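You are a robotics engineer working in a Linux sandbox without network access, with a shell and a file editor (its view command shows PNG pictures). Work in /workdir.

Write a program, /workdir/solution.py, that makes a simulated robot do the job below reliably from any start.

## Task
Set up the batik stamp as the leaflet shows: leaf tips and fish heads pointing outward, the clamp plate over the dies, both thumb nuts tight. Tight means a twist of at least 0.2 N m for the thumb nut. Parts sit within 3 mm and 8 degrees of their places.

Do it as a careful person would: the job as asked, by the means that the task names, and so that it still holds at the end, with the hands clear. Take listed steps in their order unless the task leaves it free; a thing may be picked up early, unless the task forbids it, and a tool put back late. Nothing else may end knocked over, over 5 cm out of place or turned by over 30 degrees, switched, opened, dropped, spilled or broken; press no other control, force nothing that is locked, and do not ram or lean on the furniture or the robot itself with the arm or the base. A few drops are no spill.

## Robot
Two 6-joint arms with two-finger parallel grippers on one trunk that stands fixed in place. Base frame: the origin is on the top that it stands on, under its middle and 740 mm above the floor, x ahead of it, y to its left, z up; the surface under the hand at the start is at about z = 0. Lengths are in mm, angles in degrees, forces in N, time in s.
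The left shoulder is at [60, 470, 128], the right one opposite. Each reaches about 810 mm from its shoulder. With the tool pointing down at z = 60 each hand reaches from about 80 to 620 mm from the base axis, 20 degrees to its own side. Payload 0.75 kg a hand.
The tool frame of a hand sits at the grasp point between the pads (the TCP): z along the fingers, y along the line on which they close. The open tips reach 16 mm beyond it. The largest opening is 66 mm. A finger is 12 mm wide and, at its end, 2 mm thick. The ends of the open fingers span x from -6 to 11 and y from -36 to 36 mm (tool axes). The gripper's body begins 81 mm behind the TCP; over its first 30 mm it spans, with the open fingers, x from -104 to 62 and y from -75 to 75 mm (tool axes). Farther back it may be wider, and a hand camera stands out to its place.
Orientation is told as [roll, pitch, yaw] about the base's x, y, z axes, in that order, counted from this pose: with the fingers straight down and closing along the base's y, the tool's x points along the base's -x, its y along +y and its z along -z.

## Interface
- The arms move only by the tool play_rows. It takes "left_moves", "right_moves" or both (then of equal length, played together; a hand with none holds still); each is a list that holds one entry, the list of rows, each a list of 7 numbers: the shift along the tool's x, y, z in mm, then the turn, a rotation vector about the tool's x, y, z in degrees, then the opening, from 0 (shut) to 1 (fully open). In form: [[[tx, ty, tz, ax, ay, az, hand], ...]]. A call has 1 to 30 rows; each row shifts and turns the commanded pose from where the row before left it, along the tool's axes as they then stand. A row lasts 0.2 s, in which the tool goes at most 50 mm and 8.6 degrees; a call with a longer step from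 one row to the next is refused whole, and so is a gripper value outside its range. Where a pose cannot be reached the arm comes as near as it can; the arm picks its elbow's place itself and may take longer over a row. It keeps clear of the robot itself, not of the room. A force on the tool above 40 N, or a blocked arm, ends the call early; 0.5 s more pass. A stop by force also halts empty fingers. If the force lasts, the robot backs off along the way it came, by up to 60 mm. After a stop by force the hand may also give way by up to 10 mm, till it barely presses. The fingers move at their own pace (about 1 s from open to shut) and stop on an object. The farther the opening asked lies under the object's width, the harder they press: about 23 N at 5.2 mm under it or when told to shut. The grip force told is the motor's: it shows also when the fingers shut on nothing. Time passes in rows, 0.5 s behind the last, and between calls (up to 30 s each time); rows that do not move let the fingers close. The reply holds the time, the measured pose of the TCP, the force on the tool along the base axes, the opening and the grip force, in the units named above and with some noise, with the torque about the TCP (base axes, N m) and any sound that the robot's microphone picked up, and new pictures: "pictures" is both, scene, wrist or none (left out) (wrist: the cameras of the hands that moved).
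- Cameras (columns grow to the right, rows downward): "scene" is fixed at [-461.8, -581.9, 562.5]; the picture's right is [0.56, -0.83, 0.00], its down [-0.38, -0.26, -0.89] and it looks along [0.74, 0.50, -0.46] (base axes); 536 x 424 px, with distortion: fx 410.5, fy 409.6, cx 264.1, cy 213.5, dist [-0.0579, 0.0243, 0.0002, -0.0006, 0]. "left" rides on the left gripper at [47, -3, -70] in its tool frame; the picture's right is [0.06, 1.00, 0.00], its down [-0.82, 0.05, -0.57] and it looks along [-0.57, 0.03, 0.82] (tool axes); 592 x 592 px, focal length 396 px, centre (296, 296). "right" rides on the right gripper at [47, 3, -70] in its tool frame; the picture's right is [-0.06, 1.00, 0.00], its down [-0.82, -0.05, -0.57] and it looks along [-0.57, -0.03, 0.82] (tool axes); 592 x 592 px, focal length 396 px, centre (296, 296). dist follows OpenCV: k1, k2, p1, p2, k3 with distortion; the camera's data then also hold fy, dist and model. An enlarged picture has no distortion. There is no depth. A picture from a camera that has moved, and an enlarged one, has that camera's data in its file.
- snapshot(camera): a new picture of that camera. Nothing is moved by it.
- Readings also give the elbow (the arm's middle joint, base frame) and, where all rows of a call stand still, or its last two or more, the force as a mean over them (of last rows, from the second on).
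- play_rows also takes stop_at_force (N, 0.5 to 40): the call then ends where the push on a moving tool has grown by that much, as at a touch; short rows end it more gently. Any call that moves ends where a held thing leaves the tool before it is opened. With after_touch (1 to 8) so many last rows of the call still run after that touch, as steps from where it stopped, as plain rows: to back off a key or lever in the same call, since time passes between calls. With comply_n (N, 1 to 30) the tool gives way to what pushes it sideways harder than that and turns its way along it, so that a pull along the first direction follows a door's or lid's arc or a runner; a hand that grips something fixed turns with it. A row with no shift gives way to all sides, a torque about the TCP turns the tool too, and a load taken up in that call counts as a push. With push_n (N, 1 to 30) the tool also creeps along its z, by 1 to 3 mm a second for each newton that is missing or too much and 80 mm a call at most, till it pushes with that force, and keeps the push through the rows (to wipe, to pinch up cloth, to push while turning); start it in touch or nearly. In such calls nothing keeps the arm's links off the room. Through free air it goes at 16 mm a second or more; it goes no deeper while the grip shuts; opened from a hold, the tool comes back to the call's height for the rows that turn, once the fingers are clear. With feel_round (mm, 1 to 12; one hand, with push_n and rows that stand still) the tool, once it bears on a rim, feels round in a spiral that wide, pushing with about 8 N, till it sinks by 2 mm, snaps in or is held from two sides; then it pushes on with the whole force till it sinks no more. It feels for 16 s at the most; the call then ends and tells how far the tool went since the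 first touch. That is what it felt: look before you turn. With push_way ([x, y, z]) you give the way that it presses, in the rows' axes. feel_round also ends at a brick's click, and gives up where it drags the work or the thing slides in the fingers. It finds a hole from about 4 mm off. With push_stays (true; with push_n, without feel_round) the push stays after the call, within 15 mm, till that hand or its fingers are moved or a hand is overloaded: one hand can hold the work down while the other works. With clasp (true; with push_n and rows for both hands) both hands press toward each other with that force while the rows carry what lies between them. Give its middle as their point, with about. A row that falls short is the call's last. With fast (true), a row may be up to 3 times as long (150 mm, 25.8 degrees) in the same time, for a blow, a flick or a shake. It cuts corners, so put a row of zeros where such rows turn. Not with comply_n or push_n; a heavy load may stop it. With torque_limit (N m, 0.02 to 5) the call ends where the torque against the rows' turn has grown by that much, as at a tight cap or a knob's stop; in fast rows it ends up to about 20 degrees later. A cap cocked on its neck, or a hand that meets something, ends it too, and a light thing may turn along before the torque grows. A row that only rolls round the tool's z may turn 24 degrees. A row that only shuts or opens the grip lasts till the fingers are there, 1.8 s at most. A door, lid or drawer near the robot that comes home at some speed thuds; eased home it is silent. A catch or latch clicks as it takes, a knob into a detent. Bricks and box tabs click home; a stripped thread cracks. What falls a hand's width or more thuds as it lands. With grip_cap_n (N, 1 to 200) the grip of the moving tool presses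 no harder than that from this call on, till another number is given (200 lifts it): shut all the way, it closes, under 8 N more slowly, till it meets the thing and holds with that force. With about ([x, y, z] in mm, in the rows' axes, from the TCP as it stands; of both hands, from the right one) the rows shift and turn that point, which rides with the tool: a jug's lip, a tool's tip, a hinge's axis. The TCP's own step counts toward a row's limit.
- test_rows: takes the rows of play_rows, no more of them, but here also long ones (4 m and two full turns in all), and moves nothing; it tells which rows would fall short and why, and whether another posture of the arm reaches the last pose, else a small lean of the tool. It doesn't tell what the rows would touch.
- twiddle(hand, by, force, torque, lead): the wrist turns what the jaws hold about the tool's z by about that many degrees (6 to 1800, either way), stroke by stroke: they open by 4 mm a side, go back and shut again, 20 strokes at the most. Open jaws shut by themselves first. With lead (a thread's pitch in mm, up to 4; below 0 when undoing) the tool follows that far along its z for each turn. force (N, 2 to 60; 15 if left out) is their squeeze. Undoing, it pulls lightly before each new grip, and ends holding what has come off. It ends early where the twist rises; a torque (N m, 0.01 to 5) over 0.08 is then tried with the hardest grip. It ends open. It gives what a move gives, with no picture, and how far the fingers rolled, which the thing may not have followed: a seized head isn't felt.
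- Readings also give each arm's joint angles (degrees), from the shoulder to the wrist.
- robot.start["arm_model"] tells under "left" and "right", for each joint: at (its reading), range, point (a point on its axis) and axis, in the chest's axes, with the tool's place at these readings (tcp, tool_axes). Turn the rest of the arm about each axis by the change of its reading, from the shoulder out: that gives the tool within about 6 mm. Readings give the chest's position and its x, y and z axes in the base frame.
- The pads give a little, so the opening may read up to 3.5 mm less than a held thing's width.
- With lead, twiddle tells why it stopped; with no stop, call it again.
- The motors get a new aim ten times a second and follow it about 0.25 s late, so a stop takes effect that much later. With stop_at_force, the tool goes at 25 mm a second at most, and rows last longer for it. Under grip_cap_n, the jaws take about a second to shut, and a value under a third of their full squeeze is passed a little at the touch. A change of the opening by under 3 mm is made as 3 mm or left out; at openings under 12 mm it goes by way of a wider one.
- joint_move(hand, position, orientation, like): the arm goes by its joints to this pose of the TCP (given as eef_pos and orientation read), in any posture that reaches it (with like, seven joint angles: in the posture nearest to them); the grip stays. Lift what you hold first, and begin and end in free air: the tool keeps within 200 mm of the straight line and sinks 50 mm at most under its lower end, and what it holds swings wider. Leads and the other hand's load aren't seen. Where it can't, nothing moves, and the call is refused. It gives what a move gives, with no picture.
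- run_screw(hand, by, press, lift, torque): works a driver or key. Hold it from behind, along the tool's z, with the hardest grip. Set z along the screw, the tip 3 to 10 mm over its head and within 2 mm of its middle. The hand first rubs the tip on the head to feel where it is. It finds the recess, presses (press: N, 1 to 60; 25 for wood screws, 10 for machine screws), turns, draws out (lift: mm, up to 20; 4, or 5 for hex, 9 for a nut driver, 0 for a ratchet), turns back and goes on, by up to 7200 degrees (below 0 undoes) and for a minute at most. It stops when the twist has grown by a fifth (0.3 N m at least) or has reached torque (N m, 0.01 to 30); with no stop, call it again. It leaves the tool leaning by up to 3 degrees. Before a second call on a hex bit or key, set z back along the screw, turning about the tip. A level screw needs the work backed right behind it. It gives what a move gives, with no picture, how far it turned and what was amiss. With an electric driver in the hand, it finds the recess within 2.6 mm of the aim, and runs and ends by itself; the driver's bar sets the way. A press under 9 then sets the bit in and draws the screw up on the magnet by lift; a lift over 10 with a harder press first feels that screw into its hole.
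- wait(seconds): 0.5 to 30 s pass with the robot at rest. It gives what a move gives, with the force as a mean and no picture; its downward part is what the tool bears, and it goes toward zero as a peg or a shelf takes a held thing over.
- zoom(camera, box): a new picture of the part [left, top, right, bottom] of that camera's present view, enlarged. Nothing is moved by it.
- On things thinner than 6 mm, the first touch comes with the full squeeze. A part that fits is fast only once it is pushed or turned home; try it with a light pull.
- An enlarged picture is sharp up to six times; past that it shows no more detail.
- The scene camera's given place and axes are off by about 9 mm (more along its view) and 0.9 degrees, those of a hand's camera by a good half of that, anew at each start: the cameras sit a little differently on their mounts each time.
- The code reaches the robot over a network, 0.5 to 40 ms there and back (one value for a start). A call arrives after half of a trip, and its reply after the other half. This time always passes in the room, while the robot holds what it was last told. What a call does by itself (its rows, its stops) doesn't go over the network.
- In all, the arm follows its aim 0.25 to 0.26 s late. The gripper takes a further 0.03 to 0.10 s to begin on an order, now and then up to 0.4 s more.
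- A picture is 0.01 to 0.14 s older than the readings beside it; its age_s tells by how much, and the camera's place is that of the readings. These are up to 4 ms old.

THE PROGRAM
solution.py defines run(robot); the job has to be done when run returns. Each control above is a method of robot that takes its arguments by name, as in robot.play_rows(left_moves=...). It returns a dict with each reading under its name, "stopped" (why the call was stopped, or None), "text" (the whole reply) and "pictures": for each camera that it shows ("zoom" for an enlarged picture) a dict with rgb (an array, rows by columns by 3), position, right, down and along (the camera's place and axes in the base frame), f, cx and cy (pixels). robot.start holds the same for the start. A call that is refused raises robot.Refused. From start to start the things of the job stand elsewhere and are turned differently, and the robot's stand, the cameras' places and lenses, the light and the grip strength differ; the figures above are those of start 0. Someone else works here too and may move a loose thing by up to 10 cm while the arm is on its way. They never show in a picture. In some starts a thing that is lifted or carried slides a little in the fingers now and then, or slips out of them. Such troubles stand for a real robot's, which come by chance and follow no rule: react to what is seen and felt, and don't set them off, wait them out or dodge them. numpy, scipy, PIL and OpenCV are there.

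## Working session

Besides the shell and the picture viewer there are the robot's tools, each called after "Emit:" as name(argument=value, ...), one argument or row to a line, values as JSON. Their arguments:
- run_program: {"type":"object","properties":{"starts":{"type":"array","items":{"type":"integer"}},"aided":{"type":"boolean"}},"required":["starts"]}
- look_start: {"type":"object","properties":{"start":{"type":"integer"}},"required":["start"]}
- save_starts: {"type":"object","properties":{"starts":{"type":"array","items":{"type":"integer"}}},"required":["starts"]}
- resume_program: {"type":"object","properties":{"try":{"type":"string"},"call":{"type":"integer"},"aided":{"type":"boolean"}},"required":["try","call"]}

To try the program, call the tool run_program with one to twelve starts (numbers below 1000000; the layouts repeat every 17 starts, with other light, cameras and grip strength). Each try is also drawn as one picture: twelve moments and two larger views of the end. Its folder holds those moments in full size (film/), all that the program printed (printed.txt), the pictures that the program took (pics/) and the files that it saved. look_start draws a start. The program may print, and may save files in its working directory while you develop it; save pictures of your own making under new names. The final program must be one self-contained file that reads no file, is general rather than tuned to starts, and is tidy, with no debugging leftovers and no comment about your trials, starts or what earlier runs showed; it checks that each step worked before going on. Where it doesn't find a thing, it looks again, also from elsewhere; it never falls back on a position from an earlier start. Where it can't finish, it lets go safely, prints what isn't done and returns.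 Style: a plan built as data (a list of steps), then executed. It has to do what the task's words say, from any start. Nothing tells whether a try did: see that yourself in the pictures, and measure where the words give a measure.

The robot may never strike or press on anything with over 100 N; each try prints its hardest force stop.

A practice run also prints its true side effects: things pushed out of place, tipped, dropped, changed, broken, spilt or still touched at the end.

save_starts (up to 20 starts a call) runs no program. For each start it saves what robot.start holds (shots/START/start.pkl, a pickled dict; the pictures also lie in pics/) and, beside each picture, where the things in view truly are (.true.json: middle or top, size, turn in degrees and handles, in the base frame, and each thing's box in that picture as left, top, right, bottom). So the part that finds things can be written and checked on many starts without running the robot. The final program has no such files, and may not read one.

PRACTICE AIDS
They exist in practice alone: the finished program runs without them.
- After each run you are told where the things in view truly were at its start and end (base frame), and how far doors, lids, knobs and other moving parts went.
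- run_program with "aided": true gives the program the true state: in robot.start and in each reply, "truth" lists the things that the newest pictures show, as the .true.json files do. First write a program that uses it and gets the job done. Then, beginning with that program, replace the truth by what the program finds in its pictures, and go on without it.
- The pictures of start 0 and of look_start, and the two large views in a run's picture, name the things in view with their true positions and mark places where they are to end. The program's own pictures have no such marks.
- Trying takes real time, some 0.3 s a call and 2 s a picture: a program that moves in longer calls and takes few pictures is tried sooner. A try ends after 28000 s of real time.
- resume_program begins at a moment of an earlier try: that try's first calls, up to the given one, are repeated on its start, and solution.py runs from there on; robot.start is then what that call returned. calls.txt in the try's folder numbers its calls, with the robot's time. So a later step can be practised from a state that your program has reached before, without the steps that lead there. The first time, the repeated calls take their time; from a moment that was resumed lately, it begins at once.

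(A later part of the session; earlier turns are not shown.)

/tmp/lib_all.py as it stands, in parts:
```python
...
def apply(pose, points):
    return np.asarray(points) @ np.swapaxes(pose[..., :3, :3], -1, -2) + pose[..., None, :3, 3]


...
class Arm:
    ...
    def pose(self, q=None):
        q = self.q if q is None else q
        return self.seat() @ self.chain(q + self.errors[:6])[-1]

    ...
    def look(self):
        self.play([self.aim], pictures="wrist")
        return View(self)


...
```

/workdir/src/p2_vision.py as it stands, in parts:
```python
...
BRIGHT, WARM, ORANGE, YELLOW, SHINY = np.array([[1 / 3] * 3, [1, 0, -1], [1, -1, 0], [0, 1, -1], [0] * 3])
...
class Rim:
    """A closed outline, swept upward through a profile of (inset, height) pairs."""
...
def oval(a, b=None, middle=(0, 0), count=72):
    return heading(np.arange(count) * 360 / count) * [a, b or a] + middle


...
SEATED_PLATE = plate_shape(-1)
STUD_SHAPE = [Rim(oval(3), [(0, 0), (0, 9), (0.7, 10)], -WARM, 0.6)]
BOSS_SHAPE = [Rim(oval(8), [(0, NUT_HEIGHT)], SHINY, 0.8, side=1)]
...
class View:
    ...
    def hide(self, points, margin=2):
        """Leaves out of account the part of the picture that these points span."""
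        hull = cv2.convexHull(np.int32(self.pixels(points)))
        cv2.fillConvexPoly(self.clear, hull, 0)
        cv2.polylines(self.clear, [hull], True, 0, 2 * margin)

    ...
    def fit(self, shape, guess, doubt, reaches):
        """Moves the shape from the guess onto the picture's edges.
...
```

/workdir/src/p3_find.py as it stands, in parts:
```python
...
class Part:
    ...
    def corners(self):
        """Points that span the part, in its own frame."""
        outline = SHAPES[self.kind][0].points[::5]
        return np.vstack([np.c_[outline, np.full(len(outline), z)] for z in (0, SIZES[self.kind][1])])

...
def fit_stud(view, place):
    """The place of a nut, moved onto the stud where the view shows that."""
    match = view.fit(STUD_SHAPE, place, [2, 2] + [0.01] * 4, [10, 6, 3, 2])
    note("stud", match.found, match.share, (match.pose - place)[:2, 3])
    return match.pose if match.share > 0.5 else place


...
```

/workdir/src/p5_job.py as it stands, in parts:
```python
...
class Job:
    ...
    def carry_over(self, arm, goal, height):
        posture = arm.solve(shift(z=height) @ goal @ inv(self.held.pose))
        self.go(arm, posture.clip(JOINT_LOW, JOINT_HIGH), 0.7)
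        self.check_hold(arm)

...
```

```bash
cd /workdir && cat src/p4_bench.py
```

```text
# ---------------------------------------------------------------- keeping clear

# The widest cross section of a finger, given as in FINGER.
KNUCKLE = (-48, -30, 30, 24)
# The hand behind its fingers, as spheres in the tool's frame: x, y, z, radius.
HAND_BODY = np.array([(0, y, -95, 24) for y in (-54, -18, 18, 54)]
                     + [(42, 0, -90, 25), (-35, 0, -122, 36), (-78, 0, -122, 36), (0, 0, -150, 42)])
# The robot refuses aims that bring these spheres round its hand near its own body.
GUARDS = np.array([(x, sign * y, z, radius) for sign in (1, -1) for x, y, z, radius in (
    (14, 52, -34, 17), (-1, 38, -44, 35), (61, 6, -119, 16), (-93, 6, -136, 33), (1, 32, 4, 17),
    (0, 43, -83, 43))])
ROUTE_ROOM, LEAST_ROOM, LEAFLET_LEAN, LEAFLET_HEIGHT = 25.0, -2.0, 0.25, 270.0


def hand_spheres(opening):
    sections = np.linspace(FINGER[0], KNUCKLE, 11)[[0, 1, 2, 4, 6, 8, 10]]
    spheres = [(x, sign * (opening + thickness) / 2, z, thickness / 2)
               for z, least, most, thickness in sections for sign in (1, -1)
               for x in np.linspace(least + thickness / 2, most - thickness / 2, 2 + (z < 0))]
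    return np.vstack([spheres, HAND_BODY])


def prism(pose, top, radius=0.0, half_x=0.0, half_y=0.0):
    """An upright obstacle: a rectangle grown by a radius, from the table up to top."""
    return [*pose[:2, 3], yaw_of(pose), half_x, half_y, radius, pose[2, 3] + top]


def distance_to(prisms, points):
    """From each point to the nearest of the prisms; below zero inside."""
    x, y, yaw, half_x, half_y, radius, top = np.float32(prisms).T
    cosine, sine = np.float32(heading(yaw)).T
    points = np.float32(points)
    dx, dy, above = points[..., :1] - x, points[..., 1:2] - y, points[..., 2:] - top
    beside = np.hypot(np.maximum(np.abs(dx * cosine + dy * sine) - half_x, 0),
                      np.maximum(np.abs(dy * cosine - dx * sine) - half_y, 0)) - radius
    outside = np.hypot(np.maximum(beside, 0), np.maximum(above, 0))
    return (outside + np.minimum(np.maximum(beside, above), 0)).min(-1)


def within_limits(q):
    return ((q > JOINT_LOW) & (q < JOINT_HIGH)).all(-1)


def through(postures):
    """A finely divided path through these postures."""
    legs = [np.linspace(a, b, 2 + int(np.abs((b - a) * [1, 1, 1, 0.5, 0.5, 0.3]).max() / 1.5))[1:]
            for a, b in zip(postures, postures[1:]) if np.abs(b - a).max() > 0.01]
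    return np.vstack([postures[0], *legs, postures[-1]])


class Bench:
    """What is known to stand on the table, and the ways between it."""

    def __init__(self, arms):
        self.block, self.rest = None, None
        self.loose, self.fitted, self.failed_grips = [], [], []
        self.bare = np.zeros(map_points(0).shape[:2], bool)
        self.open_ground = np.full(self.bare.shape, 1000, np.float32)
        self.fixtures = [prism(shift(), 45, 52), prism(shift(), 112, 35)]
        self.fixtures += [prism(shift(-x), top, 24, 14) for x, top in ((15, 190), (40, 260), (65, 340))]
        self.fixtures += [prism(shift(*arm.shoulder[:2]), top, radius)
                          for arm in arms for top, radius in ((22, 106), (82, 77), (170, 52))]
        self.body = np.array([(*arm.shoulder[:2] + [x, 0], 50, radius)
                              for arm in arms for x, radius in ((16, 100), (-14, 107))]
                             + [(0, 0, z, 52) for z in (10, 40)]
                             + [(-7, 0, z, 22) for z in range(60, 140, 15)]
                             + [(-46, 0, z, 18) for z in range(190, 330, 20)])

    def map_ground(self, views):
        """Takes every large stretch ahead that no view has shown as bare table for a tall obstacle."""
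        points = map_points(0)
        for view in views:
            self.bare |= view.votes("table", points) > 0.5
        unseen = ~self.bare & (points[..., 0] > 250) & (distance_to(self.prisms(), points) > 25)
        disc = cv2.getStructuringElement(cv2.MORPH_ELLIPSE, (9, 9))
        tall = cv2.morphologyEx(np.uint8(unseen), cv2.MORPH_OPEN, disc)
        self.open_ground = MAP_STEP * (cv2.distanceTransform(1 - tall, cv2.DIST_L2, 5)
                                       - cv2.distanceTransform(tall, cv2.DIST_L2, 5))

    def to_tall(self, points):
        """How far points are from the ground that tall obstacles take up."""
        return sample(self.open_ground, (points[..., :2] - MAP_CORNER) / MAP_STEP)

    def notice(self, view):
        """Brings the list of loose parts up to date with a view."""
        self.loose = [part for part in self.loose if part.kind == "plate" or view.votes(
            "table", apply(part.pose, np.c_[oval(9, count=8), np.full(8, 8)])[None]).mean() < 0.8]
        seen = [part for part in find_round(view)
                if distance_to(self.prisms(parts=[]), part.pose[:3, 3]) > 4]
        self.loose = [old for old in self.loose if all(old.gap(new.pose) > 24 for new in seen)] + seen
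        return seen

    def notice_plate(self, views, near=None):
        """Looks for the loose plate on its rest or the table and, once the dies are in, on those."""
        matches = [match for view in views if (match := find_outline(view, "plate", REST_HEIGHT))]
        poses = [match.pose for match in sorted(matches, key=lambda match: -np.trace(match.information))]
        guesses = [] if near is None else [near]
        if len(self.fitted) == len(sum(PEGS.values(), [])):
            height, swing = grid([DISC_TOP + 14, DISC_TOP + 25], [0, -7, 7])
            guesses += list(self.block @ shift(z=height) @ turn("x", swing))
        for view, guess in product(views, guesses):
            if not poses and (pose := fit_plate(view, guess)) is not None:
                poses.append(pose)
        if not poses:
            return []
        self.loose = [part for part in self.loose if part.kind != "plate"] + [Part("plate", poses[0])]
        if self.rest is None:
            self.rest = upright(*poses[0][:2, 3], 0, yaw_of(poses[0]))
        return self.loose[-1:]

    def prisms(self, parts=None, block=True):
        prisms = list(self.fixtures)
        if block and self.block is not None:
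            prisms += [prism(self.block, 48, 0, 83, 120), prism(self.block, 12, 0, 14, 146),
                       prism(self.block, DISC_TOP, 79), prism(self.block, DISC_TOP, 0, 16, 116)]
            prisms += [prism(self.block @ peg, PEG_TOP - DISC_TOP, 8) for peg in sum(PEGS.values(), [])]
            prisms += [prism(self.block @ stud, STUD_TOP - stud[2, 3], 4) for stud in STUDS]
        for part in self.loose + self.fitted if parts is None else parts:
            radius, height = SIZES[part.kind]
            prisms.append(prism(part.pose, height, radius - 2 * (part.kind in BODY_TINTS)))
            if part.kind == "plate":
                prisms.append(prism(part.pose, height, 0, 16, 116))
        if self.rest is not None:
            prisms.append(prism(self.rest, REST_HEIGHT, 0, 55, 65))
        return prisms

    def room(self, arm, postures, spheres, prisms):
        """For each posture, the least gap between the arm and what stands on the table."""
        elbow, wrist, _ = arm.chain(postures)
        forearm = [(1 - share) * wrist[:, :3, 3] + share * elbow[:, :3, 3] for share in (0, 0.2, 0.4)]
        points = np.concatenate([apply(arm.pose(postures), spheres[:, :3]), np.stack(forearm, 1)], 1)
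        heights = points[..., 2]
        leaflet = np.maximum(self.to_tall(points) + LEAFLET_LEAN * heights, heights - LEAFLET_HEIGHT)
        gaps = np.minimum(distance_to(prisms, points), leaflet)
        guards = apply(arm.chain(postures - sag(postures))[-1], GUARDS[:, :3])
        to_body = norm(guards[:, :, None] - self.body[:, :3], axis=-1) - self.body[:, 3] - GUARDS[:, 3:]
        return np.minimum((gaps - np.r_[spheres[:, 3], 42, 42, 42]).min(1), to_body.min((1, 2)))

    def around(self, part):
        """What the fingers have to keep clear of when they take this part."""
        return self.prisms([other for other in self.loose + self.fitted if other is not part])

    def around_places(self):
        """What the fingers have to keep clear of when they put a part in its place."""
        return self.prisms([part for part in self.loose + self.fitted if part.kind != "plate"], block=False)

    def admits(self, arm, pose, opening, prisms):
        posture = arm.solve(pose[None])
        room = self.room(arm, posture, hand_spheres(opening), prisms)
        return within_limits(posture)[0] and room[0] > LEAST_ROOM - 1

    def free_spots(self, part, toward):
        """Clear spots of the table, beginning with those on the way from the part to a pose."""
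        points = np.c_[(*grid(np.arange(40, 500, 20), np.arange(-400, 401, 20), [0]),)]
        points = points[(distance_to(self.around(part), points) > 45) & (self.to_tall(points[None])[0] > 70)]
        way = sum(norm(points[:, :2] - end[:2, 3], axis=1) ** 2 for end in (part.pose, toward))
        return shift(*points[np.argsort(way)].T)

    def route(self, arm, goal):
        """The shortest of some simple ways to a posture that keeps clear of everything."""
        spheres = np.vstack([hand_spheres(arm.jaws), arm.load])
        prisms = self.prisms() + [prism(shift(), 0, 3000)]
        ends = np.array([arm.q, goal])
        places, end_room = arm.pose(ends)[:, :3, 3], self.room(arm, ends, spheres, prisms)

        def stops(q):
            raised = arm.solve(shift(z=np.array([40, 80, 130, 200])) @ arm.pose(q))
            leaning = q - np.outer([9, 18, 30], SHOULDER)
            return [q, *(stop for stop in [*raised, *leaning] if within_limits(stop))]

        ways = []
        for a, b in product(stops(arm.q), stops(goal)):
            for between in ([], [np.r_[b[0], a[1:5], b[5]]], [np.r_[a[0], b[1:5], a[5]]]):
                way = np.array([arm.q, a, *between, b, goal])
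                ways.append((norm(np.diff(way, axis=0) * [1, 1, 1, 0.5, 1, 0.2], axis=1).sum(), way))
        best, best_path = -np.inf, None
        for _, way in sorted(ways, key=lambda each: each[0]):
            path = through(way)
            away = norm(arm.pose(path)[:, None, :3, 3] - places, axis=-1)
            needed = np.minimum(ROUTE_ROOM, (end_room - 3 + 0.25 * away).min(1))
            spare = (self.room(arm, path, spheres, prisms) - needed).min()
            if spare > best:
                best, best_path = spare, path
            if best >= 0:
                break
        if best < -12:
            raise Trouble(f"the {arm.side} arm finds no clear way")
        return best_path


# ---------------------------------------------------------------- choosing grips

WIDTHS = {"nut": 25.0, "plate": 32.0, **{kind: 34.0 for kind in MOTIFS}}
JAW_PLAY, APPROACH, EAR_GRIP, RELAY_COST = 16.0, 45.0, 91.0, 45.0
TILTS = [0, -10, 10, -20, 20, -30, 30]


def grips(kind, tilts):
    """Poses of the tool in the frame of a part that it holds."""
    if kind == "plate":
        yaw, tilt = grid([0, 180], tilts)
        spot, pad = turn("z", yaw) @ upright(0, -EAR_GRIP, 2.5, 90), shift(2.5, 0, 10.5)
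    elif kind == "nut":
        yaw, tilt = grid(np.arange(15, 360, 30), tilts)
        spot, pad = upright(0, 0, 9, yaw) @ shift(0.2 * np.maximum(tilt, 0)), shift(0, 0, 11)
    else:
        yaw, tilt = grid(np.arange(0, 360, 15), tilts)
        spot, pad = upright(0, 0, 14, yaw), shift(2.5, 0, 10)
    return spot @ turn("y", 180 + tilt) @ inv(pad)


def strain(arm, poses):
    """How awkward the arm is at these poses; infinite where it can't reach, or the hand lies too flat."""
    q = arm.solve(poses)
    spare = np.minimum(q - JOINT_LOW, JOINT_HIGH - q)
    total = (np.maximum(0, [15, 15, 30, 15, 15, 35] - spare) ** 2).sum(-1) / 100
    steep = (lean_of(poses) > 138) & (np.abs(poses[..., 2, 1]) < 0.4)
    return np.where((spare > [3, 3, 3, 3, 3, 10]).all(-1) & steep, total, np.inf)


@dataclass
class Move:
    """One arm takes a part with a grip and brings it to a goal."""
    cost: float
    arm: Arm
    grip: np.ndarray
    goal: np.ndarray


def cheapest(moves):
    return min((move for move in moves if move and np.isfinite(move.cost)),
               key=lambda move: move.cost, default=None)


def plan_move(bench, arms, part, goals, options):
    """The easiest way to take the part, with one of the grips in options, to one of the goals; or None."""
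    def cost(arm, poses, over, opening, prisms):
        costs = strain(arm, poses) + strain(arm, over)
        able = np.isfinite(costs)
        if able.any():
            room = np.minimum(*[bench.room(arm, arm.solve(each[able]), hand_spheres(opening), prisms)
                                for each in (poses, over)])
            tight = np.maximum(0, 18 - room) ** 2 / 12 + 12 * np.maximum(0, 6 - room)
            costs[able] += np.where(room > LEAST_ROOM, tight, np.inf)
        return costs

    moves, width, picks = [], WIDTHS[part.kind], part.pose @ options
    for arm in arms:
        at_pick = cost(arm, picks, picks @ shift(z=-APPROACH), width + JAW_PLAY, bench.around(part))
        for failed in bench.failed_grips:
            at_pick += 100 * (norm(to_step(inv(failed) @ picks), axis=1) < 35)
        able = options[np.isfinite(at_pick)]
        for goal in goals if len(able) else []:
            prisms = bench.around_places() if goal[2, 3] > PLATE_SEAT - 10 else bench.around(part)
            for turned in goal @ turn("z", np.arange(0, 360, SYMMETRY[part.kind])):
                drops = turned @ able
                costs = (at_pick[np.isfinite(at_pick)] + 0.25 * (180 - lean_of(drops))
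                         + cost(arm, drops, shift(z=30) @ drops, width + 4, prisms))
                moves.append(Move(costs.min(), arm, able[np.argmin(costs)], turned))
    return cheapest(moves)


def plan_relay(bench, arms, part, goals, options):
    """A move to a free spot of the table, with the cost of going on from there to a goal; or None."""
    def relays():
        for spot in bench.free_spots(part, goals[0])[:150]:
            onward = plan_move(bench, arms, Part(part.kind, spot), goals, options)
            there = onward and plan_move(bench, arms, part, [spot], grips(part.kind, TILTS))
            if there:
                there.cost += onward.cost + RELAY_COST
                yield there

    return cheapest(islice(relays(), 12))


def plan_rescue(bench, arms, part):
    """A move that sets a fallen part down on the table, as near to upright as can be; or None."""
    lean, (radius, height) = lean_of(part.pose), SIZES[part.kind]
    yaw, tilt = grid(np.arange(0, 360, 15), np.arange(-180, 180, 10))
    by_sides = upright(0, 0, height / 2, yaw) @ turn("y", 180 + tilt) @ shift(-2.5, 0, -11)
    yaw, side = grid(np.arange(0, 360, 10), [90, -90])
    by_ends = upright(0, 0, height / 2, yaw) @ turn("x", side) @ shift(-2.5, 0, -11)
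    moves = []
    for righting, options in [(72, by_sides), (60, by_sides), (48, by_sides), (0, by_sides),
                              (0, by_ends), (0, by_ends @ shift(z=-0.8 * radius))]:
        lying = turn("y", max(0, lean - righting))
        lying = turn("z", np.arange(0, 360, 45)) @ shift(z=-apply(lying, part.corners())[:, 2].min()) @ lying
        spots = bench.free_spots(part, part.pose)[:200:8]
        move = next(filter(None, (plan_move(bench, arms, part, spot @ lying, options) for spot in spots)), None)
        if move:
            move.cost += 20 * len(moves) + RELAY_COST * (righting == 0)
            moves.append(move)
    return cheapest(moves)
```

```bash
cd /workdir && cat src/p5_job.py
```

```text
# ---------------------------------------------------------------- the job

SURVEY_STATIONS = [(230, 280), (330, 90), (130, 190), (380, 340)]
SURVEY_ROLLS = [150, 90, 30, -30, -90, -150]
# Roll of the wrist, distance and lean of the tool for the calibrating views of the block.
BLOCK_VIEWS = [(-140, 200, 15), (-100, 240, -8), (-60, 170, 0), (-20, 190, 32), (20, 260, 10),
               (60, 170, 0), (100, 240, -8), (140, 200, 20)]
# How far a part may have swung about the line between the pads.
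SWINGS = [0, 4, -4, 8, -8, 13, -13, 19, -19, 26, -26]
STROKE, THREAD_START, SCREWING_HEIGHT = 150.0, 6.0, 97.0
LEAST_TWIST, WANTED_TWIST = 0.22, 0.38
# A part is lined up this high over its pegs: at first straight over them, then a little aside.
HOVER, SEEKING = 8.0, np.vstack([np.zeros((3, 2)), 1.2 * heading([0, 120, 240])])
ATTEMPTS = 10


class Job:
    def __init__(self, robot):
        self.arms = [Arm(robot, side) for side in ("left", "right")]
        self.bench = Bench(self.arms)
        self.held, self.holder, self.taken_at, self.last_seen = None, None, None, None

    # ---- getting about

    def station(self, arm, x, y):
        """The posture high over a point on the arm's own side."""
        return arm.solve(upright(x, np.copysign(y, arm.shoulder[1]), 290) @ FINGERS_DOWN)

    def park(self, arm):
        posture = self.station(arm, 280, 420)
        if np.abs(arm.q - posture)[:3].max() > 4:
            arm.follow(self.bench.route(arm, posture))

    def clear_hands(self):
        for arm in self.arms:
            self.park(arm)

    def go(self, arm, posture, pace=1.0):
        for other in self.arms:
            if other is not arm:
                self.park(other)
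        arm.follow(self.bench.route(arm, posture), pace)

    def look_at(self, arm, target, roll, distance, lean):
        """A view of the target from about this side and distance, or None if out of reach."""
        leans = lean + np.arange(0, 45, 5.0)
        tools = turn("z", bearing(target - arm.shoulder)) @ turn("y", 180 - leans) @ turn("z", roll)
        sight = apply(turn("y", -14), [(0, 0, distance)])[0] + arm.lens[:3, 3]
        postures = arm.solve(shift(*target) @ tools @ shift(*-sight))
        room = self.bench.room(arm, postures, hand_spheres(FULL_OPENING), self.bench.prisms())
        able = within_limits(postures) & (postures[:, 2] > 26) & (room > ROUTE_ROOM)
        if not able.any():
            return None
        arm.jaws = FULL_OPENING
        self.go(arm, postures[np.argmax(able)])
        return arm.look()

    def look_around(self, target):
        """Near views of the target from three sides."""
        arms = sorted(self.arms, key=lambda arm: norm(arm.shoulder - target))
        views = (self.look_at(arm, target, roll, 180, 0) for arm in arms for roll in (120, 0, -120, -60, 60))
        return list(islice(filter(None, views), 3))

    def survey(self, station):
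        views = []
        for arm in self.arms:
            arm.jaws = FULL_OPENING
            for roll in SURVEY_ROLLS:
                self.go(arm, np.r_[self.station(arm, *station)[:5], roll])
                views.append(arm.look())
        return views

    # ---- getting to know the table

    def get_bearings(self):
        """Finds the block and calibrates both arms and their cameras on it."""
        bench, views, sightings = self.bench, [], []

        def sight_block(view):
            match = view and find_outline(view, "block", 0)
            if match:
                bench.block = match.pose if bench.block is None else bench.block
                sightings.append((view, inv(view.camera()) @ match.pose, match.information))

        def sighted(times):
            return all(sum(each[0].arm is arm for each in sightings) >= times for arm in self.arms)

        def recalibrate():
            bench.block = calibrate(self.arms, sightings, bench.block)
            bench.loose, bench.rest, bench.bare[:] = [], None, False
            self.take_stock(views)

        self.clear_hands()
        for station in SURVEY_STATIONS:
            new = self.survey(station)
            views += new
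            for arm in self.arms:
                arm.table_hue = table_hue([view for view in views if view.arm is arm])
            for view in new:
                sight_block(view)
            if sighted(1):
                break
        else:
            raise Trouble("the block was not found")
        recalibrate()
        for arm, (roll, distance, lean) in product(self.arms, BLOCK_VIEWS):
            sight_block(self.look_at(arm, self.block_top(), roll, distance, lean))
        if not sighted(5):
            raise Trouble("the block was seen too seldom to calibrate the arms")
        recalibrate()
        self.last_seen = self.block_top()

    def block_top(self):
        return self.bench.block[:3, 3] + [0, 0, DISC_TOP]

    def take_stock(self, views):
        for view in views:
            self.bench.notice(view)
        if not self.fitted("plate"):
            self.bench.notice_plate(views)
        self.bench.map_ground(views)

    def fitted(self, kind):
        return [part for part in self.bench.fitted if part.kind == kind]

    def loose(self, kind):
        return [part for part in self.bench.loose if part.kind == kind]

    def free_places(self, kind):
        places = PEGS.get(kind) or (STUDS if kind == "nut" else [shift(z=PLATE_SEAT)])
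        places = [self.bench.block @ place for place in places]
        return [place for place in places if all(part.gap(place) > 10 for part in self.fitted(kind))]

    def missing(self, kind):
        return len(self.free_places(kind)) > len(self.loose(kind))

    def examine(self, views, kind):
        """Takes stock; while a part of the kind is missing, also gives one that lies fallen."""
        bench = self.bench
        self.take_stock(views)
        for place in self.free_places(kind):
            if any(sits(view, kind, place, THREAD_START * (kind == "nut")) for view in views):
                bench.loose = [part for part in bench.loose if part.gap(place) > 10]
                (bench.loose if kind == "nut" else bench.fitted).append(Part(kind, place))
        if kind == "plate" or not self.missing(kind):
            return None
        for view, part in product(views, bench.loose + bench.fitted):
            if colour_of(part.kind) == colour_of(kind):
                view.hide(apply(part.pose, part.corners()))
        return find_fallen(views, kind, lambda points: bench.to_tall(points[None])[0] > 15)

    def search(self, kind):
        """Looks for missing parts: where one was last, on the block, then all over the table."""
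        sweeps = [(self.look_around, self.last_seen), (self.look_around, self.block_top())]
        sweeps += [(self.survey, station) for station in SURVEY_STATIONS]
        for _ in range(12):
            if not sweeps or not self.missing(kind):
                break
            sweep, where = sweeps.pop(0)
            note("sweep", kind, sweep.__name__, np.array(where))
            fallen = self.examine(sweep(where), kind)
            fallen = fallen and self.examine(self.look_around(fallen.middle()), kind)
            if fallen:
                self.rescue(fallen)
                sweeps.insert(0, (self.look_around, self.last_seen))

    # ---- taking parts and setting them down

    def approach(self, kind, tilts):
        """Brings a hand over a loose part, and gives the part and the move planned for it."""
        bench, goals, options = self.bench, self.free_places(kind), grips(kind, tilts)
        part = max(self.loose(kind), key=lambda part: abs(part.pose[1, 3] - bench.block[1, 3]))
        move = plan_move(bench, self.arms, part, goals, options)
        if move is None or move.cost > RELAY_COST:
            move = cheapest([move, plan_relay(bench, self.arms, part, goals, options)])
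        if move is None:
            raise Trouble(f"the {kind} is out of reach")
        arm = move.arm
        arm.jaws = FULL_OPENING
        self.go(arm, arm.solve(part.pose @ move.grip @ shift(z=-APPROACH)))
        view = arm.look()
        bench.loose.remove(part)
        self.last_seen = part.middle()
        for seen in bench.notice_plate([view], part.pose) if kind == "plate" else bench.notice(view):
            if seen.kind == kind and seen.gap(part.pose) < 10:
                seen.pose = aligned(kind, seen.pose, part.pose)
                if abs(yaw_of(inv(part.pose) @ seen.pose)) < 16 and bench.admits(
                        arm, seen.pose @ move.grip, WIDTHS[kind] + JAW_PLAY, bench.around(seen)):
                    return seen, move
        note("TROUBLE moved", kind, part.pose[:3, 3])
        return None, None

    def close_on(self, arm, part, grip):
        """Lowers the fingers beside the part, no lower than the table, and shuts them."""
        pose = part.pose @ grip
        tips = apply(pose, [(x, 0, FINGER[0, 0]) for x in FINGER[0, 1:3]])
        pose = shift(z=max(0, -tips[:, 2].min())) @ pose
        arm.jaws = WIDTHS[part.kind] + JAW_PLAY
        self.bench.failed_grips.append(pose)
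        arm.hover(pose, 10, 1.2)
        if arm.sink(pose[2, 3], 5) > 4.5:
            raise Trouble(f"the fingers did not get down beside the {part.kind}")
        self.bench.failed_grips.pop()
        self.bench.loose = [other for other in self.bench.loose if other is not part]
        self.holder, self.taken_at = arm, pose
        arm.set_jaws(0)

    def pick_up(self, arm, part, grip):
        self.close_on(arm, part, grip)
        self.held = Part(part.kind, inv(arm.pose()) @ part.pose)
        self.note_load(arm)
        arm.glide(shift(z=15) @ self.taken_at @ shift(z=-25))
        self.check_fingers(arm)

    def note_load(self, arm):
        arm.load = np.pad(apply(self.held.pose, self.held.corners()), [(0, 0), (0, 1)])

    def holds(self, arm):
        return self.held is not None and arm.opening > WIDTHS[self.held.kind] - 12

    def check_fingers(self, arm):
        if not self.holds(arm):
            raise Trouble(f"the {self.held.kind} is not in the fingers")
        self.last_seen = np.r_[arm.pose()[:2, 3], min(arm.pose()[2, 3] - 40, DISC_TOP)]

    def check_hold(self, arm):
        """Measures how the held part sits in the fingers, and gives how far it has slid."""
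        held, view = self.held, arm.look()
        self.check_fingers(arm)
        expected, pad = arm.pose() @ held.pose, shift(2.5, 0, 10)
        for guess in arm.pose() @ pad @ turn("y", SWINGS) @ inv(pad) @ held.pose:
            pose = fit_part(view, held.kind, guess)
            if pose is not None:
                held.pose = inv(arm.pose()) @ pose
                self.note_load(arm)
                note("hold", held.kind, arm.opening, to_step(inv(expected) @ pose), held.pose[:3, 3])
                return np.abs(to_step(inv(expected) @ pose)[:5 if held.kind == "nut" else 6]).max()
        raise Trouble(f"the {held.kind} is not seen in the fingers")

    def let_go(self, arm):
        arm.set_jaws(min(arm.opening + 9, FULL_OPENING))
        self.held, self.holder, arm.load = None, None, np.zeros((0, 4))
        arm.glide(shift(z=APPROACH) @ arm.pose())
        arm.jaws = FULL_OPENING

    def set_down(self, arm, pose):
        """Lets the held part go with the tool at this pose, or as near above it as the part allows."""
        self.go(arm, arm.solve(shift(z=30) @ pose), 0.7)
        self.check_fingers(arm)
        arm.hover(pose, 12, 2)
        arm.sink(pose[2, 3], 1)
        self.last_seen = Part(self.held.kind, pose @ self.held.pose).middle()
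        self.let_go(arm)

    def rescue(self, part):
        """Sets a fallen part on the table, turned toward standing."""
        move = plan_rescue(self.bench, self.arms, part)
        note("TROUBLE rescue", part.kind, part.middle(), lean_of(part.pose), move and move.goal[:3, 3], move and lean_of(move.goal))
        if move is None:
            raise Trouble(f"a fallen {part.kind} is out of reach")
        self.bench.loose.append(part)
        try:
            self.go(move.arm, move.arm.solve(part.pose @ move.grip @ shift(z=-APPROACH)))
        finally:
            self.bench.loose.remove(part)
        self.last_seen = part.middle()
        self.pick_up(move.arm, part, move.grip)
        self.set_down(move.arm, move.goal @ move.grip)

    def free_hand(self):
        """After a trouble: puts back what the hand still carries, and opens it."""
        arm = self.holder
        if arm is not None and self.holds(arm):
            arm.glide(shift(z=25) @ arm.pose())
            self.set_down(arm, self.taken_at)
        elif arm is not None:
            self.let_go(arm)

    # ---- fitting parts

    def fit_all(self, kind, tilts, fit):
        """Fills every place for a kind of part. fit puts one in, given the arm that holds it."""
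        for _ in range(20):
            self.search(kind)
            if not self.free_places(kind):
                return
            if not self.loose(kind):
                raise Trouble(f"no loose {kind} was found")
            if kind == "nut" and self.finish_started_nut():
                continue
            part, move = self.approach(kind, tilts)
            if move is None:
                continue
            self.pick_up(move.arm, part, move.grip)
            self.check_hold(move.arm)
            if move.goal[2, 3] < DISC_TOP / 2:
                self.set_down(move.arm, move.goal @ move.grip)
            else:
                fit(self, move.arm, move.goal)
        raise Trouble(f"a {kind} could not be got hold of")

    def carry_over(self, arm, goal, height):
        posture = arm.solve(shift(z=height) @ goal @ inv(self.held.pose))
        self.go(arm, posture.clip(JOINT_LOW, JOINT_HIGH), 0.7)
        self.check_hold(arm)

    def line_up(self, arm, entry):
        """Brings the held part to rest a little above the pose in which it enters its place."""
        for _ in range(4):
            kind, hold = self.held.kind, self.held.pose
            fingertips = apply(inv(hold), [(0, 0, FINGER[0, 0])])[0]
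            if fingertips[2] < -7 or not self.bench.admits(
                    arm, entry @ inv(hold), WIDTHS[kind], self.bench.around_places()):
                raise Trouble(f"the {kind} has slid too far in the fingers")
            off = arm.hover(entry @ inv(hold), HOVER, 0.6, hold[:3, 3])
            note("hover", off)
            if self.check_hold(arm) < 1.2:
                break

    def ease_down(self, arm, goal, level, slack):
        """Lowers the held part to a level above its goal, jiggling it where it catches.

        Tells whether it got within slack of that level."""
        gripped = apply(inv(self.held.pose), [(0, 0, 10)]) * [1, 1, 0]
        arm.sink(goal[2, 3] + level, 2, apply(self.held.pose, gripped)[0])
        for jiggles in range(3):
            if jiggles:
                note("caught", to_step(inv(goal) @ arm.pose() @ self.held.pose), arm.force)
                arm.jiggle()
            self.check_hold(arm)
            if (arm.pose() @ self.held.pose)[2, 3] < goal[2, 3] + level + slack:
                note("sunk", to_step(inv(goal) @ arm.pose() @ self.held.pose), arm.force)
                return True
        return False

    def insert(self, arm, goal, entry, stages):
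        """Lowers the held part, which meets its pegs entry above the goal, through stages of level and slack."""
        for aside in SEEKING:
            self.line_up(arm, shift(*aside, entry) @ goal)
            if all(self.ease_down(arm, goal, level, slack) for level, slack in stages):
                return
            note("again")
            arm.glide(shift(z=HOVER + 4) @ arm.pose())
        raise Trouble(f"the {self.held.kind} does not go into its place")

    def leave(self, arm, kind, goal):
        """Lets go, and looks, if need be from several sides, whether the part sits in its place."""
        self.let_go(arm)
        self.last_seen = goal[:3, 3]
        if not (sits(arm.look(), kind, goal)
                or any(sits(view, kind, goal) for view in self.look_around(goal[:3, 3]))):
            raise Trouble(f"the {kind} does not sit in its place")
        self.bench.fitted.append(Part(kind, goal))

    def fit_die(self, arm, goal):
        self.carry_over(arm, goal, 42)
        self.insert(arm, goal, 10, [(6, 2.3), (0, 4.5)])
        self.leave(arm, self.held.kind, goal)

    def fit_plate(self, arm, goal):
        self.carry_over(arm, goal, 65)
        self.insert(arm, goal, 19, [(15, 3), (0, 4.5)])
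        self.leave(arm, "plate", goal)

    def fit_nut(self, arm, goal):
        if shows_boss(arm.look(), arm.pose() @ self.held.pose):
            self.set_down(arm, self.taken_at)
            self.rescue(Part("nut", shift(*self.last_seen[:2], NUT_HEIGHT) @ turn("y", 180)))
            return
        self.carry_over(arm, goal, 42)
        goal = fit_stud(arm.look(), goal)
        self.insert(arm, goal, 10, [(THREAD_START, 2)])
        self.held = None
        self.screw_down(arm)
        self.leave(arm, "nut", goal)

    def finish_started_nut(self):
        """Tightens a nut that is already on its stud; tells whether there was one."""
        for nut, place in product(self.loose("nut"), self.free_places("nut")):
            if norm((nut.pose - place)[:3, 3]) < 3:
                grip = shift(z=2) @ grips("nut", [0])
                move = plan_move(self.bench, self.arms, nut, [place], grip)
                if move is None:
                    raise Trouble("the nut on its stud is out of reach")
                self.go(move.arm, move.arm.solve(place @ move.grip @ shift(z=-APPROACH)))
                self.close_on(move.arm, nut, move.grip)
                self.screw_down(move.arm)
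                self.leave(move.arm, "nut", place)
                return True
        return False

    def screw_down(self, arm):
        """Turns the gripped nut down its stud, stroke by stroke, until it is tight."""
        frictions = []
        for _ in range(12):
            if arm.opening < WIDTHS["nut"] - 4:
                raise Trouble("the nut has left the fingers")
            free = arm.roll(STROKE, 12, torque_limit=0.15)
            note("stroke", arm.q[5], arm.twist, arm.pose()[:3, 3], arm.opening)
            if not free and frictions and self.tighten(arm, np.mean(frictions)):
                return
            arm.set_jaws(WIDTHS["nut"] + JAW_PLAY)
            arm.keep_height(SCREWING_HEIGHT, 2.5)
            if not arm.roll(-STROKE):
                raise Trouble("the open fingers caught on something")
            frictions.append(abs(arm.twist))
            arm.keep_height(SCREWING_HEIGHT, 2.5)
            arm.set_jaws(0)
        raise Trouble("the nut does not get tight")

    def tighten(self, arm, friction):
        """Turns on in small steps; tells whether the twist, less the wrist's friction, got high enough."""
        twists = [0]
        while len(twists) < 10 and twists[-1] < WANTED_TWIST:
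            arm.roll(arm.aim[5] + 2)
            twists.append(arm.twist - friction)
        note("twists", np.array(twists), friction)
        return np.median(sorted(twists)[-4:]) > LEAST_TWIST or twists[-1] >= WANTED_TWIST


# ---------------------------------------------------------------- the plan

PLAN = [("find the stamp block", Job.get_bearings, ()),
        ("fit the flower die", Job.fit_all, ("flower", TILTS, Job.fit_die)),
        ("fit the leaf dies", Job.fit_all, ("leaf", TILTS, Job.fit_die)),
        ("fit the fish dies", Job.fit_all, ("fish", TILTS, Job.fit_die)),
        ("fit the clamp plate", Job.fit_all, ("plate", TILTS, Job.fit_plate)),
        ("fit and tighten the thumb nuts", Job.fit_all, ("nut", [0], Job.fit_nut))]
LAST_STEP = ("clear the hands", Job.clear_hands, ())


def carry_out(job, name, action, arguments):
    """Tries a step, emptying the hand after each trouble; tells whether it got done."""
    for _ in range(ATTEMPTS):
        try:
            job.free_hand()
            action(job, *arguments)
            return True
        except Trouble as trouble:
            note("TROUBLE", trouble)
            print(f"Trouble with the step '{name}': {trouble}.")
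    return False


def run(robot):
    job, steps = Job(robot), list(PLAN)
    while steps and (note("STEP", steps[0][0]) or carry_out(job, *steps[0])):
        steps.pop(0)
    if not carry_out(job, *LAST_STEP):
        steps.append(LAST_STEP)
    print("Not done: " + "; ".join(step[0] for step in steps) + "." if steps else "The stamp is set up.")
```

```bash
cd /workdir && cat src/tail_dev.py; cat /tmp/s7.py; cat /tmp/s5.py; ls runs | tail -5; df -h . | tail -1; free -m
```

```text
import pickle, time, traceback
np.set_printoptions(precision=2, suppress=True, linewidth=200)
LOG, NOTES, SNAPS, JOBS = [], [], {}, []
RESUME = None
INJECT = {}
def snapshot():
    j = JOBS[0]; b = j.bench
    return dict(block=b.block, rest=b.rest, ground=b.open_ground, bare=b.bare.copy(), last=j.last_seen, loose=[(p.kind, p.pose) for p in b.loose],
                fitted=[(p.kind, p.pose) for p in b.fitted], step=len([n for n in NOTES if ' STEP ' in n]) + FIRST[0],
                arms={a.side: (a.errors, getattr(a, 'table_hue', None)) for a in j.arms},
                aims={a.side: (a.aim, a.jaws) for a in j.arms})
FIRST = [0]
def note(*a):
    if a[0] == 'STEP': SNAPS[len(LOG) - 1] = snapshot()
    line = '%d ' % (len(LOG) - 1) + ' '.join(('%.2f' % x) if isinstance(x, (float, np.floating)) else str(x) for x in a)
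    NOTES.append(line)
class Spy:
    def __init__(s, robot, start):
        s.robot, s.start, s.Refused = robot, start, robot.Refused
    def __getattr__(s, name):
        def f(**kw):
            j = JOBS[0]; key = next((k for k in kw if k.endswith('_moves')), None); drop = False
            if j.held is not None and j.holder.opening > 15 and j.holder.jaws == 0 and len(kw[key][0]) > 2 and INJECT.get(j.held.kind):
                kind = j.held.kind; left, chance = INJECT[kind]
                if left and DICE.random() < chance * (0.35 if len(kw[key][0]) == 11 else 1):
                    INJECT[kind] = (left - 1, chance); drop = True
                    rows = kw[key][0]; k = DICE.integers(0, max(1, len(rows) - 2))
                    kw[key] = [[r[:6] + [(WIDTHS[kind] + 12) / 66 if i >= k else 0.0] for i, r in enumerate(rows)]]
                    note('TROUBLE inject', kind, k, len(rows), j.holder.pose()[:3, 3])
            if 'torque_limit' in kw and INJECT.get('stroke') and INJECT['stroke'][0] and DICE.random() < INJECT['stroke'][1]:
                INJECT['stroke'] = (INJECT['stroke'][0] - 1, INJECT['stroke'][1]); raise Trouble('injected stroke trouble')
            try:
                r = getattr(s.robot, name)(**kw)
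                if drop:
                    LOG.append((name, kw, r)); kw = {key: [[[0.0] * 7]]}; r = s.robot.play_rows(**kw)
            except s.Refused as e:
                LOG.append((name, kw, 'refused ' + str(e))); raise
            LOG.append((name, kw, r))
            if r.get('stopped'): note('STOP', name, r['stopped'])
            if r.get('sound'): note('SOUND', r['sound'])
            return r
        return f
_init = Job.__init__
def _keep(s, robot):
    _init(s, robot); JOBS.append(s)
    if RESUME:
        S = pickle.load(open('/workdir/runs/%s/snaps.pkl' % RESUME[0], 'rb'))[RESUME[1]]
        b = s.bench
        b.block, b.rest, b.open_ground = S['block'], S['rest'], S['ground']
        b.bare, s.last_seen = S['bare'], S['last']
        b.loose, b.fitted = [Part(*p) for p in S['loose']], [Part(*p) for p in S['fitted']]
        for a in s.arms:
            (a.errors, a.table_hue), (a.aim, a.jaws) = S['arms'][a.side], S['aims'][a.side]
            a.take_reading(robot.robot.start)
        FIRST[0] = S['step']; del PLAN[:S['step']]
Job.__init__ = _keep
_run = run
def run(robot):
    global DICE
    DICE = np.random.default_rng(int(abs(robot.start['pictures']['left']['rgb'].sum())) + int(time.time()) // 600)
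    if RESUME:
        LOG.extend(pickle.load(open('/workdir/runs/%s/log.pkl' % RESUME[0], 'rb'))[:RESUME[1] + 1])
        for i, (n, k, r) in enumerate(LOG[1:], 1):
            if not isinstance(r, str): LOG[i] = (n, k, {**r, 'pictures': {}})
    else:
        LOG.append(('start', {}, robot.start))
    try:
        _run(Spy(robot, LOG[0][2]))
    except Exception:
        note(traceback.format_exc()); print(traceback.format_exc().strip().split("\n")[-1])
    finally:
        pickle.dump(LOG, open('log.pkl', 'wb'))
        pickle.dump(snapshot(), open('state.pkl', 'wb')); pickle.dump(SNAPS, open('snaps.pkl', 'wb'))
        open('notes.txt', 'w').write('\n'.join(NOTES) + '\n')
        print('calls', len(LOG), 'cpu', round(time.process_time()))
import sys,glob,re; sys.path.insert(0,'/workdir/dev')
from tr import *
Q=[];LIB.note=lambda *a:Q.append(a);ims=[];V=[]
for p in sorted(glob.glob('/workdir/runs/034*/log.pkl')):
    L,arms,S=loadrun(p[:-8]);N=open(p[:-8]+'/notes.txt').read().split('\n');B=S['block'];out=[]
    for l in N:
        m=re.match(r'(\d+) hold nut \S+ \[[^\]]*\] \[([^\]]*)\]',l)
        if not m: continue
        v=view_at(L,arms,int(m.group(1)))
        if 125<v.arm.pose()[2,3]<150:
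            nut=upright(*apply(v.arm.pose(),[np.array(m.group(2).split(),float)])[0])
            v.hide(apply(nut,Part('nut',nut).corners()))
            g=min(B@np.array(STUDS),key=lambda g:norm(g[:2,3]-v.arm.pose()[:2,3]));V.append((v,g,p[22:25],g[1,3]-B[1,3]))
for r,z in ((2.7,8),(2.85,8),(3,8),(2.85,7),(2.85,9)):
    sh=[Rim(oval(r),[(0,z),(r-2.05,10)],-WARM,0.4,side=-1)]
    M=[v.fit(sh,g,[2,2]+[.01]*4,[8,5,3,2]) for v,g,_,_ in V];print(r,z,np.array([m.share for m in M]).round(1))
sh=[Rim(oval(2.85),[(0,8),(0.8,10)],-WARM,0.4,side=-1)]
for v,g,n,y in V:
    m=v.fit(sh,g,[2,2]+[.01]*4,[8,5,3,2]);print(n,int(y),m.found,(m.pose-g)[:2,3],end='; ')
    ims.append(crop(draw_edges(v,sh,m.pose,5,mask=True),v,g[:3,3]+[0,0,5],25,5))
tile(ims,6,'/tmp/a.png')
import glob,re,sys,numpy as np
np.set_printoptions(precision=1,suppress=True,linewidth=200)
vec=lambda l:np.array(re.search(r'\[([^\]]*)\]',l).group(1).split(),float)
rows=[]
for p in sorted(sum([glob.glob('/workdir/runs/%s*/notes.txt'%a) for a in sys.argv[1:]],[])):
    cur=[]
    for l in open(p):
        w=l.split()
        if len(w)<2: continue
        if w[1]=='hover': cur.append('h%.1f'%float(w[2]))
        if w[1]=='caught': cur.append('C%s'%vec(l)[:3])
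        if w[1]=='feel': cur.append('F')
        if w[1]=='TROUBLE' and cur: cur.append('T')
        if w[1]=='sunk': cur.append('s%.1f'%vec(l)[2])
        if w[1]=='sits' and cur:
            v=vec(l);rows.append((w[2],any(c[0]=='C' for c in cur) or sum(c[0]=='s' for c in cur)>1,np.hypot(*v[:2]),float(cur[0][1:])))
            if rows[-1][1]: print(p[14:25],w[0],w[2],' '.join(cur),'sits',v[[0,1,5]])
            cur=[]
for k in ('flower','leaf','fish','plate','nut'):
    for c in (False,True):
        r=np.array([x[2:] for x in rows if x[0]==k and x[1]==c])
        if len(r): print(k,c,len(r),'sits mean %.2f p90 %.2f hover %.2f'%(r[:,0].mean(),np.percentile(r[:,0],90),r[:,1].mean()))
034_start50
034_start51
034_start52
034_start53
034_start54
/dev/vda        252G  6.8G   75G   9% /
               total        used        free      shared  buff/cache   available
Mem:            3984         313        3743          13         101        3670
Swap:              0           0           0
```

```bash
cd /workdir && python - <<'E'
import re
p='src/p2_vision.py';s=open(p).read()
s=s.replace("STUD_SHAPE = [Rim(oval(3), [(0, 0), (0, 9), (0.7, 10)], -WARM, 0.6)]","STUD_SHAPE = [Rim(oval(2.9), [(0, 8), (0.85, 10)], -WARM, 0.4, side=-1)]")
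open(p,'w').write(s)
p='src/p3_find.py';s=open(p).read()
s=s.replace("match = view.fit(STUD_SHAPE, place, [2, 2] + [0.01] * 4, [10, 6, 3, 2])","match = view.fit(STUD_SHAPE, place, [2, 2] + [0.01] * 4, [8, 5, 3, 2])")
open(p,'w').write(s)
p='src/p5_job.py';s=open(p).read()
s=s.replace("""        self.carry_over(arm, goal, 42)
        goal = fit_stud(arm.look(), goal)
""","""        self.carry_over(arm, goal, 62)
        view = arm.look()
        view.hide(apply(arm.pose() @ self.held.pose, self.held.corners()))
        goal = fit_stud(view, goal)
""")
open(p,'w').write(s)
E
./dev.sh
```

```text
(no output)
```

Emit:
run_program(
  starts=[43,49,50,52],
  aided=true,
)

```text
start 43: the program ran to its end; ended at 829 s after 411 calls; force stops 0; side effects: none; picture: runs/035_start43/film.png
truly, at the start (base frame, mm): flower die middle [431.0, -58.0, 14.0], turned -118.0 degrees; leaf die middle [151.0, 156.0, 14.0], turned 128.0 degrees; fish die middle [372.0, 229.0, 14.0], turned 4.0 degrees; leaf die middle [113.0, 233.0, 14.0], turned -170.0 degrees; fish die middle [291.0, 336.0, 14.0], turned -167.0 degrees; leaf die middle [284.0, 162.0, 14.0], turned 93.0 degrees; fish die middle [450.0, 42.0, 14.0], turned 117.0 degrees; clamp plate middle [329.0, -403.0, 15.0], turned -89.0 degrees; thumb nut middle [120.0, -210.0, 7.0], turned 160.0 degrees; thumb nut middle [433.0, -225.0, 7.0], turned -105.0 degrees; stamp block middle [275.0, -100.0, 45.0], turned -90.0 degrees; star die middle [300.0, 236.0, 14.0], turned -80.0 degrees; star die middle [302.0, 94.0, 14.0], turned -50.0 degrees; leaflet middle [612.0, -154.0, 133.0], turned -96.0 degrees; plate rest middle [329.0, -403.0, 6.0], turned -89.0 degrees
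truly, at the end (base frame, mm): flower die middle [275.0, -101.0, 79.0], turned -1.0 degrees; leaf die middle [327.0, -101.0, 79.0], turned -91.0 degrees; fish die middle [223.0, -100.0, 79.0], turned 89.0 degrees; leaf die middle [249.0, -55.0, 79.0], turned 29.0 degrees; fish die middle [301.0, -56.0, 79.0], turned -31.0 degrees; leaf die middle [249.0, -145.0, 79.0], turned 149.0 degrees; fish die middle [300.0, -146.0, 79.0], turned -151.0 degrees; clamp plate middle [275.0, -101.0, 72.0], turned -91.0 degrees; thumb nut middle [276.0, 0.0, 82.0], turned 125.0 degrees; thumb nut middle [274.0, -200.0, 82.0], turned -115.0 degrees; plate rest middle [329.0, -403.0, 6.0], turned -89.0 degrees; star die middle [300.0, 236.0, 14.0], turned -80.0 degrees; stamp block middle [275.0, -100.0, 45.0], turned -91.0 degrees; star die middle [302.0, 94.0, 14.0], turned -50.0 degrees
The stamp is set up.
calls 412 cpu 34

start 49: the program ran to its end; ended at 840 s after 412 calls; force stops 0; side effects: none; picture: runs/035_start49/film.png
truly, at the start (base frame, mm): leaf die middle [350.0, 207.0, 14.0], turned -40.0 degrees; fish die middle [362.0, 92.0, 14.0], turned 158.0 degrees; leaf die middle [372.0, -57.0, 14.0], turned 72.0 degrees; fish die middle [404.0, 286.0, 14.0], turned -159.0 degrees; leaf die middle [245.0, 411.0, 14.0], turned -129.0 degrees; fish die middle [381.0, 6.0, 14.0], turned 90.0 degrees; clamp plate middle [324.0, -370.0, 15.0], turned -113.0 degrees; thumb nut middle [360.0, -156.0, 7.0], turned -29.0 degrees; thumb nut middle [86.0, -142.0, 7.0], turned -122.0 degrees; stamp block middle [225.0, -50.0, 45.0], turned -90.0 degrees; star die middle [250.0, 286.0, 14.0], turned -80.0 degrees; leaflet middle [572.0, 40.0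, 133.0], turned -89.0 degrees; star die middle [252.0, 144.0, 14.0], turned -50.0 degrees; plate rest middle [324.0, -370.0, 6.0], turned -113.0 degrees
truly, at the end (base frame, mm): flower die middle [225.0, -50.0, 79.0], turned -90.0 degrees; leaf die middle [277.0, -50.0, 79.0], turned -90.0 degrees; fish die middle [173.0, -50.0, 79.0], turned 90.0 degrees; leaf die middle [199.0, -95.0, 79.0], turned 150.0 degrees; fish die middle [250.0, -6.0, 79.0], turned -30.0 degrees; leaf die middle [199.0, -6.0, 79.0], turned 30.0 degrees; fish die middle [251.0, -96.0, 79.0], turned -150.0 degrees; clamp plate middle [224.0, -51.0, 72.0], turned -90.0 degrees; thumb nut middle [224.0, -151.0, 82.0], turned -56.0 degrees; thumb nut middle [225.0, 49.0, 82.0], turned -141.0 degrees; plate rest middle [324.0, -370.0, 6.0], turned -113.0 degrees; star die middle [250.0, 286.0, 14.0], turned -80.0 degrees; star die middle [252.0, 144.0, 14.0], turned -50.0 degrees; stamp block middle [224.0, -51.0, 45.0], turned -90.0 degrees
The stamp is set up.
calls 413 cpu 31

start 50: the program ran to its end; ended at 861 s after 419 calls; force stops 0; side effects: none; picture: runs/035_start50/film.png
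truly, at the start (base frame, mm): leaf die middle [370.0, 148.0, 14.0], turned -84.0 degrees; fish die middle [102.0, -168.0, 14.0], turned 89.0 degrees; leaf die middle [115.0, 23.0, 14.0], turned 90.0 degrees; fish die middle [223.0, 320.0, 14.0], turned -152.0 degrees; leaf die middle [463.0, 127.0, 14.0], turned 70.0 degrees; fish die middle [462.0, 204.0, 14.0], turned 64.0 degrees; clamp plate middle [332.0, -441.0, 15.0], turned -108.0 degrees; thumb nut middle [411.0, -250.0, 7.0], turned -118.0 degrees; thumb nut middle [172.0, -257.0, 7.0], turned -109.0 degrees; stamp block middle [275.0, -100.0, 45.0], turned -90.0 degrees; star die middle [300.0, 236.0, 14.0], turned -80.0 degrees; star die middle [302.0, 94.0, 14.0], turned -50.0 degrees; leaflet middle [614.0, -104.0, 133.0], turned -94.0 degrees; plate rest middle [332.0, -441.0, 6.0], turned -108.0 degrees
truly, at the end (base frame, mm): flower die middle [275.0, -100.0, 79.0], turned 179.0 degrees; leaf die middle [249.0, -55.0, 79.0], turned 29.0 degrees; leaf die middle [249.0, -145.0, 79.0], turned 149.0 degrees; fish die middle [301.0, -56.0, 79.0], turned -31.0 degrees; leaf die middle [327.0, -101.0, 79.0], turned -91.0 degrees; fish die middle [223.0, -100.0, 79.0], turned 89.0 degrees; clamp plate middle [275.0, -101.0, 72.0], turned -91.0 degrees; thumb nut middle [276.0, 0.0, 82.0], turned -147.0 degrees; plate rest middle [332.0, -441.0, 6.0], turned -108.0 degrees; star die middle [300.0, 236.0, 14.0], turned -80.0 degrees; stamp block middle [275.0, -100.0, 45.0], turned -91.0 degrees; star die middle [302.0, 94.0, 14.0], turned -50.0 degrees
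The stamp is set up.
calls 420 cpu 32

start 52: the program ran to its end; ended at 921 s after 448 calls; force stops 0; side effects: none; picture: runs/035_start52/film.png
truly, at the start (base frame, mm): flower die middle [374.0, -6.0, 14.0], turned 123.0 degrees; leaf die middle [344.0, 116.0, 14.0], turned -19.0 degrees; fish die middle [398.0, -109.0, 14.0], turned -71.0 degrees; leaf die middle [296.0, 216.0, 14.0], turned 64.0 degrees; fish die middle [116.0, 189.0, 14.0], turned 2.0 degrees; leaf die middle [402.0, 236.0, 14.0], turned -113.0 degrees; fish die middle [113.0, 277.0, 14.0], turned 130.0 degrees; clamp plate middle [326.0, -313.0, 15.0], turned -77.0 degrees; thumb nut middle [41.0, -191.0, 7.0], turned -148.0 degrees; thumb nut middle [61.0, -330.0, 7.0], turned 73.0 degrees; stamp block middle [225.0, -50.0, 45.0], turned -90.0 degrees; star die middle [252.0, 144.0, 14.0], turned -50.0 degrees; leaflet middle [583.0, -83.0, 133.0], turned -98.0 degrees; plate rest middle [326.0, -313.0, 6.0], turned -77.0 degrees; star die middle [250.0, 286.0, 14.0], turned -80.0 degrees
truly, at the end (base frame, mm): flower die middle [225.0, -50.0, 79.0], turned 89.0 degrees; leaf die middle [199.0, -95.0, 79.0], turned 149.0 degrees; fish die middle [250.0, -96.0, 79.0], turned -150.0 degrees; leaf die middle [277.0, -51.0, 79.0], turned -91.0 degrees; fish die middle [173.0, -50.0, 79.0], turned 90.0 degrees; leaf die middle [199.0, -5.0, 79.0], turned 30.0 degrees; fish die middle [251.0, -6.0, 79.0], turned -30.0 degrees; clamp plate middle [225.0, -50.0, 72.0], turned -91.0 degrees; thumb nut middle [226.0, 50.0, 82.0], turned -174.0 degrees; thumb nut middle [224.0, -150.0, 82.0], turned 123.0 degrees; plate rest middle [326.0, -313.0, 6.0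], turned -77.0 degrees; star die middle [250.0, 286.0, 14.0], turned -80.0 degrees; star die middle [252.0, 144.0, 14.0], turned -50.0 degrees; stamp block middle [225.0, -50.0, 45.0], turned -90.0 degrees
The stamp is set up.
calls 449 cpu 39
```

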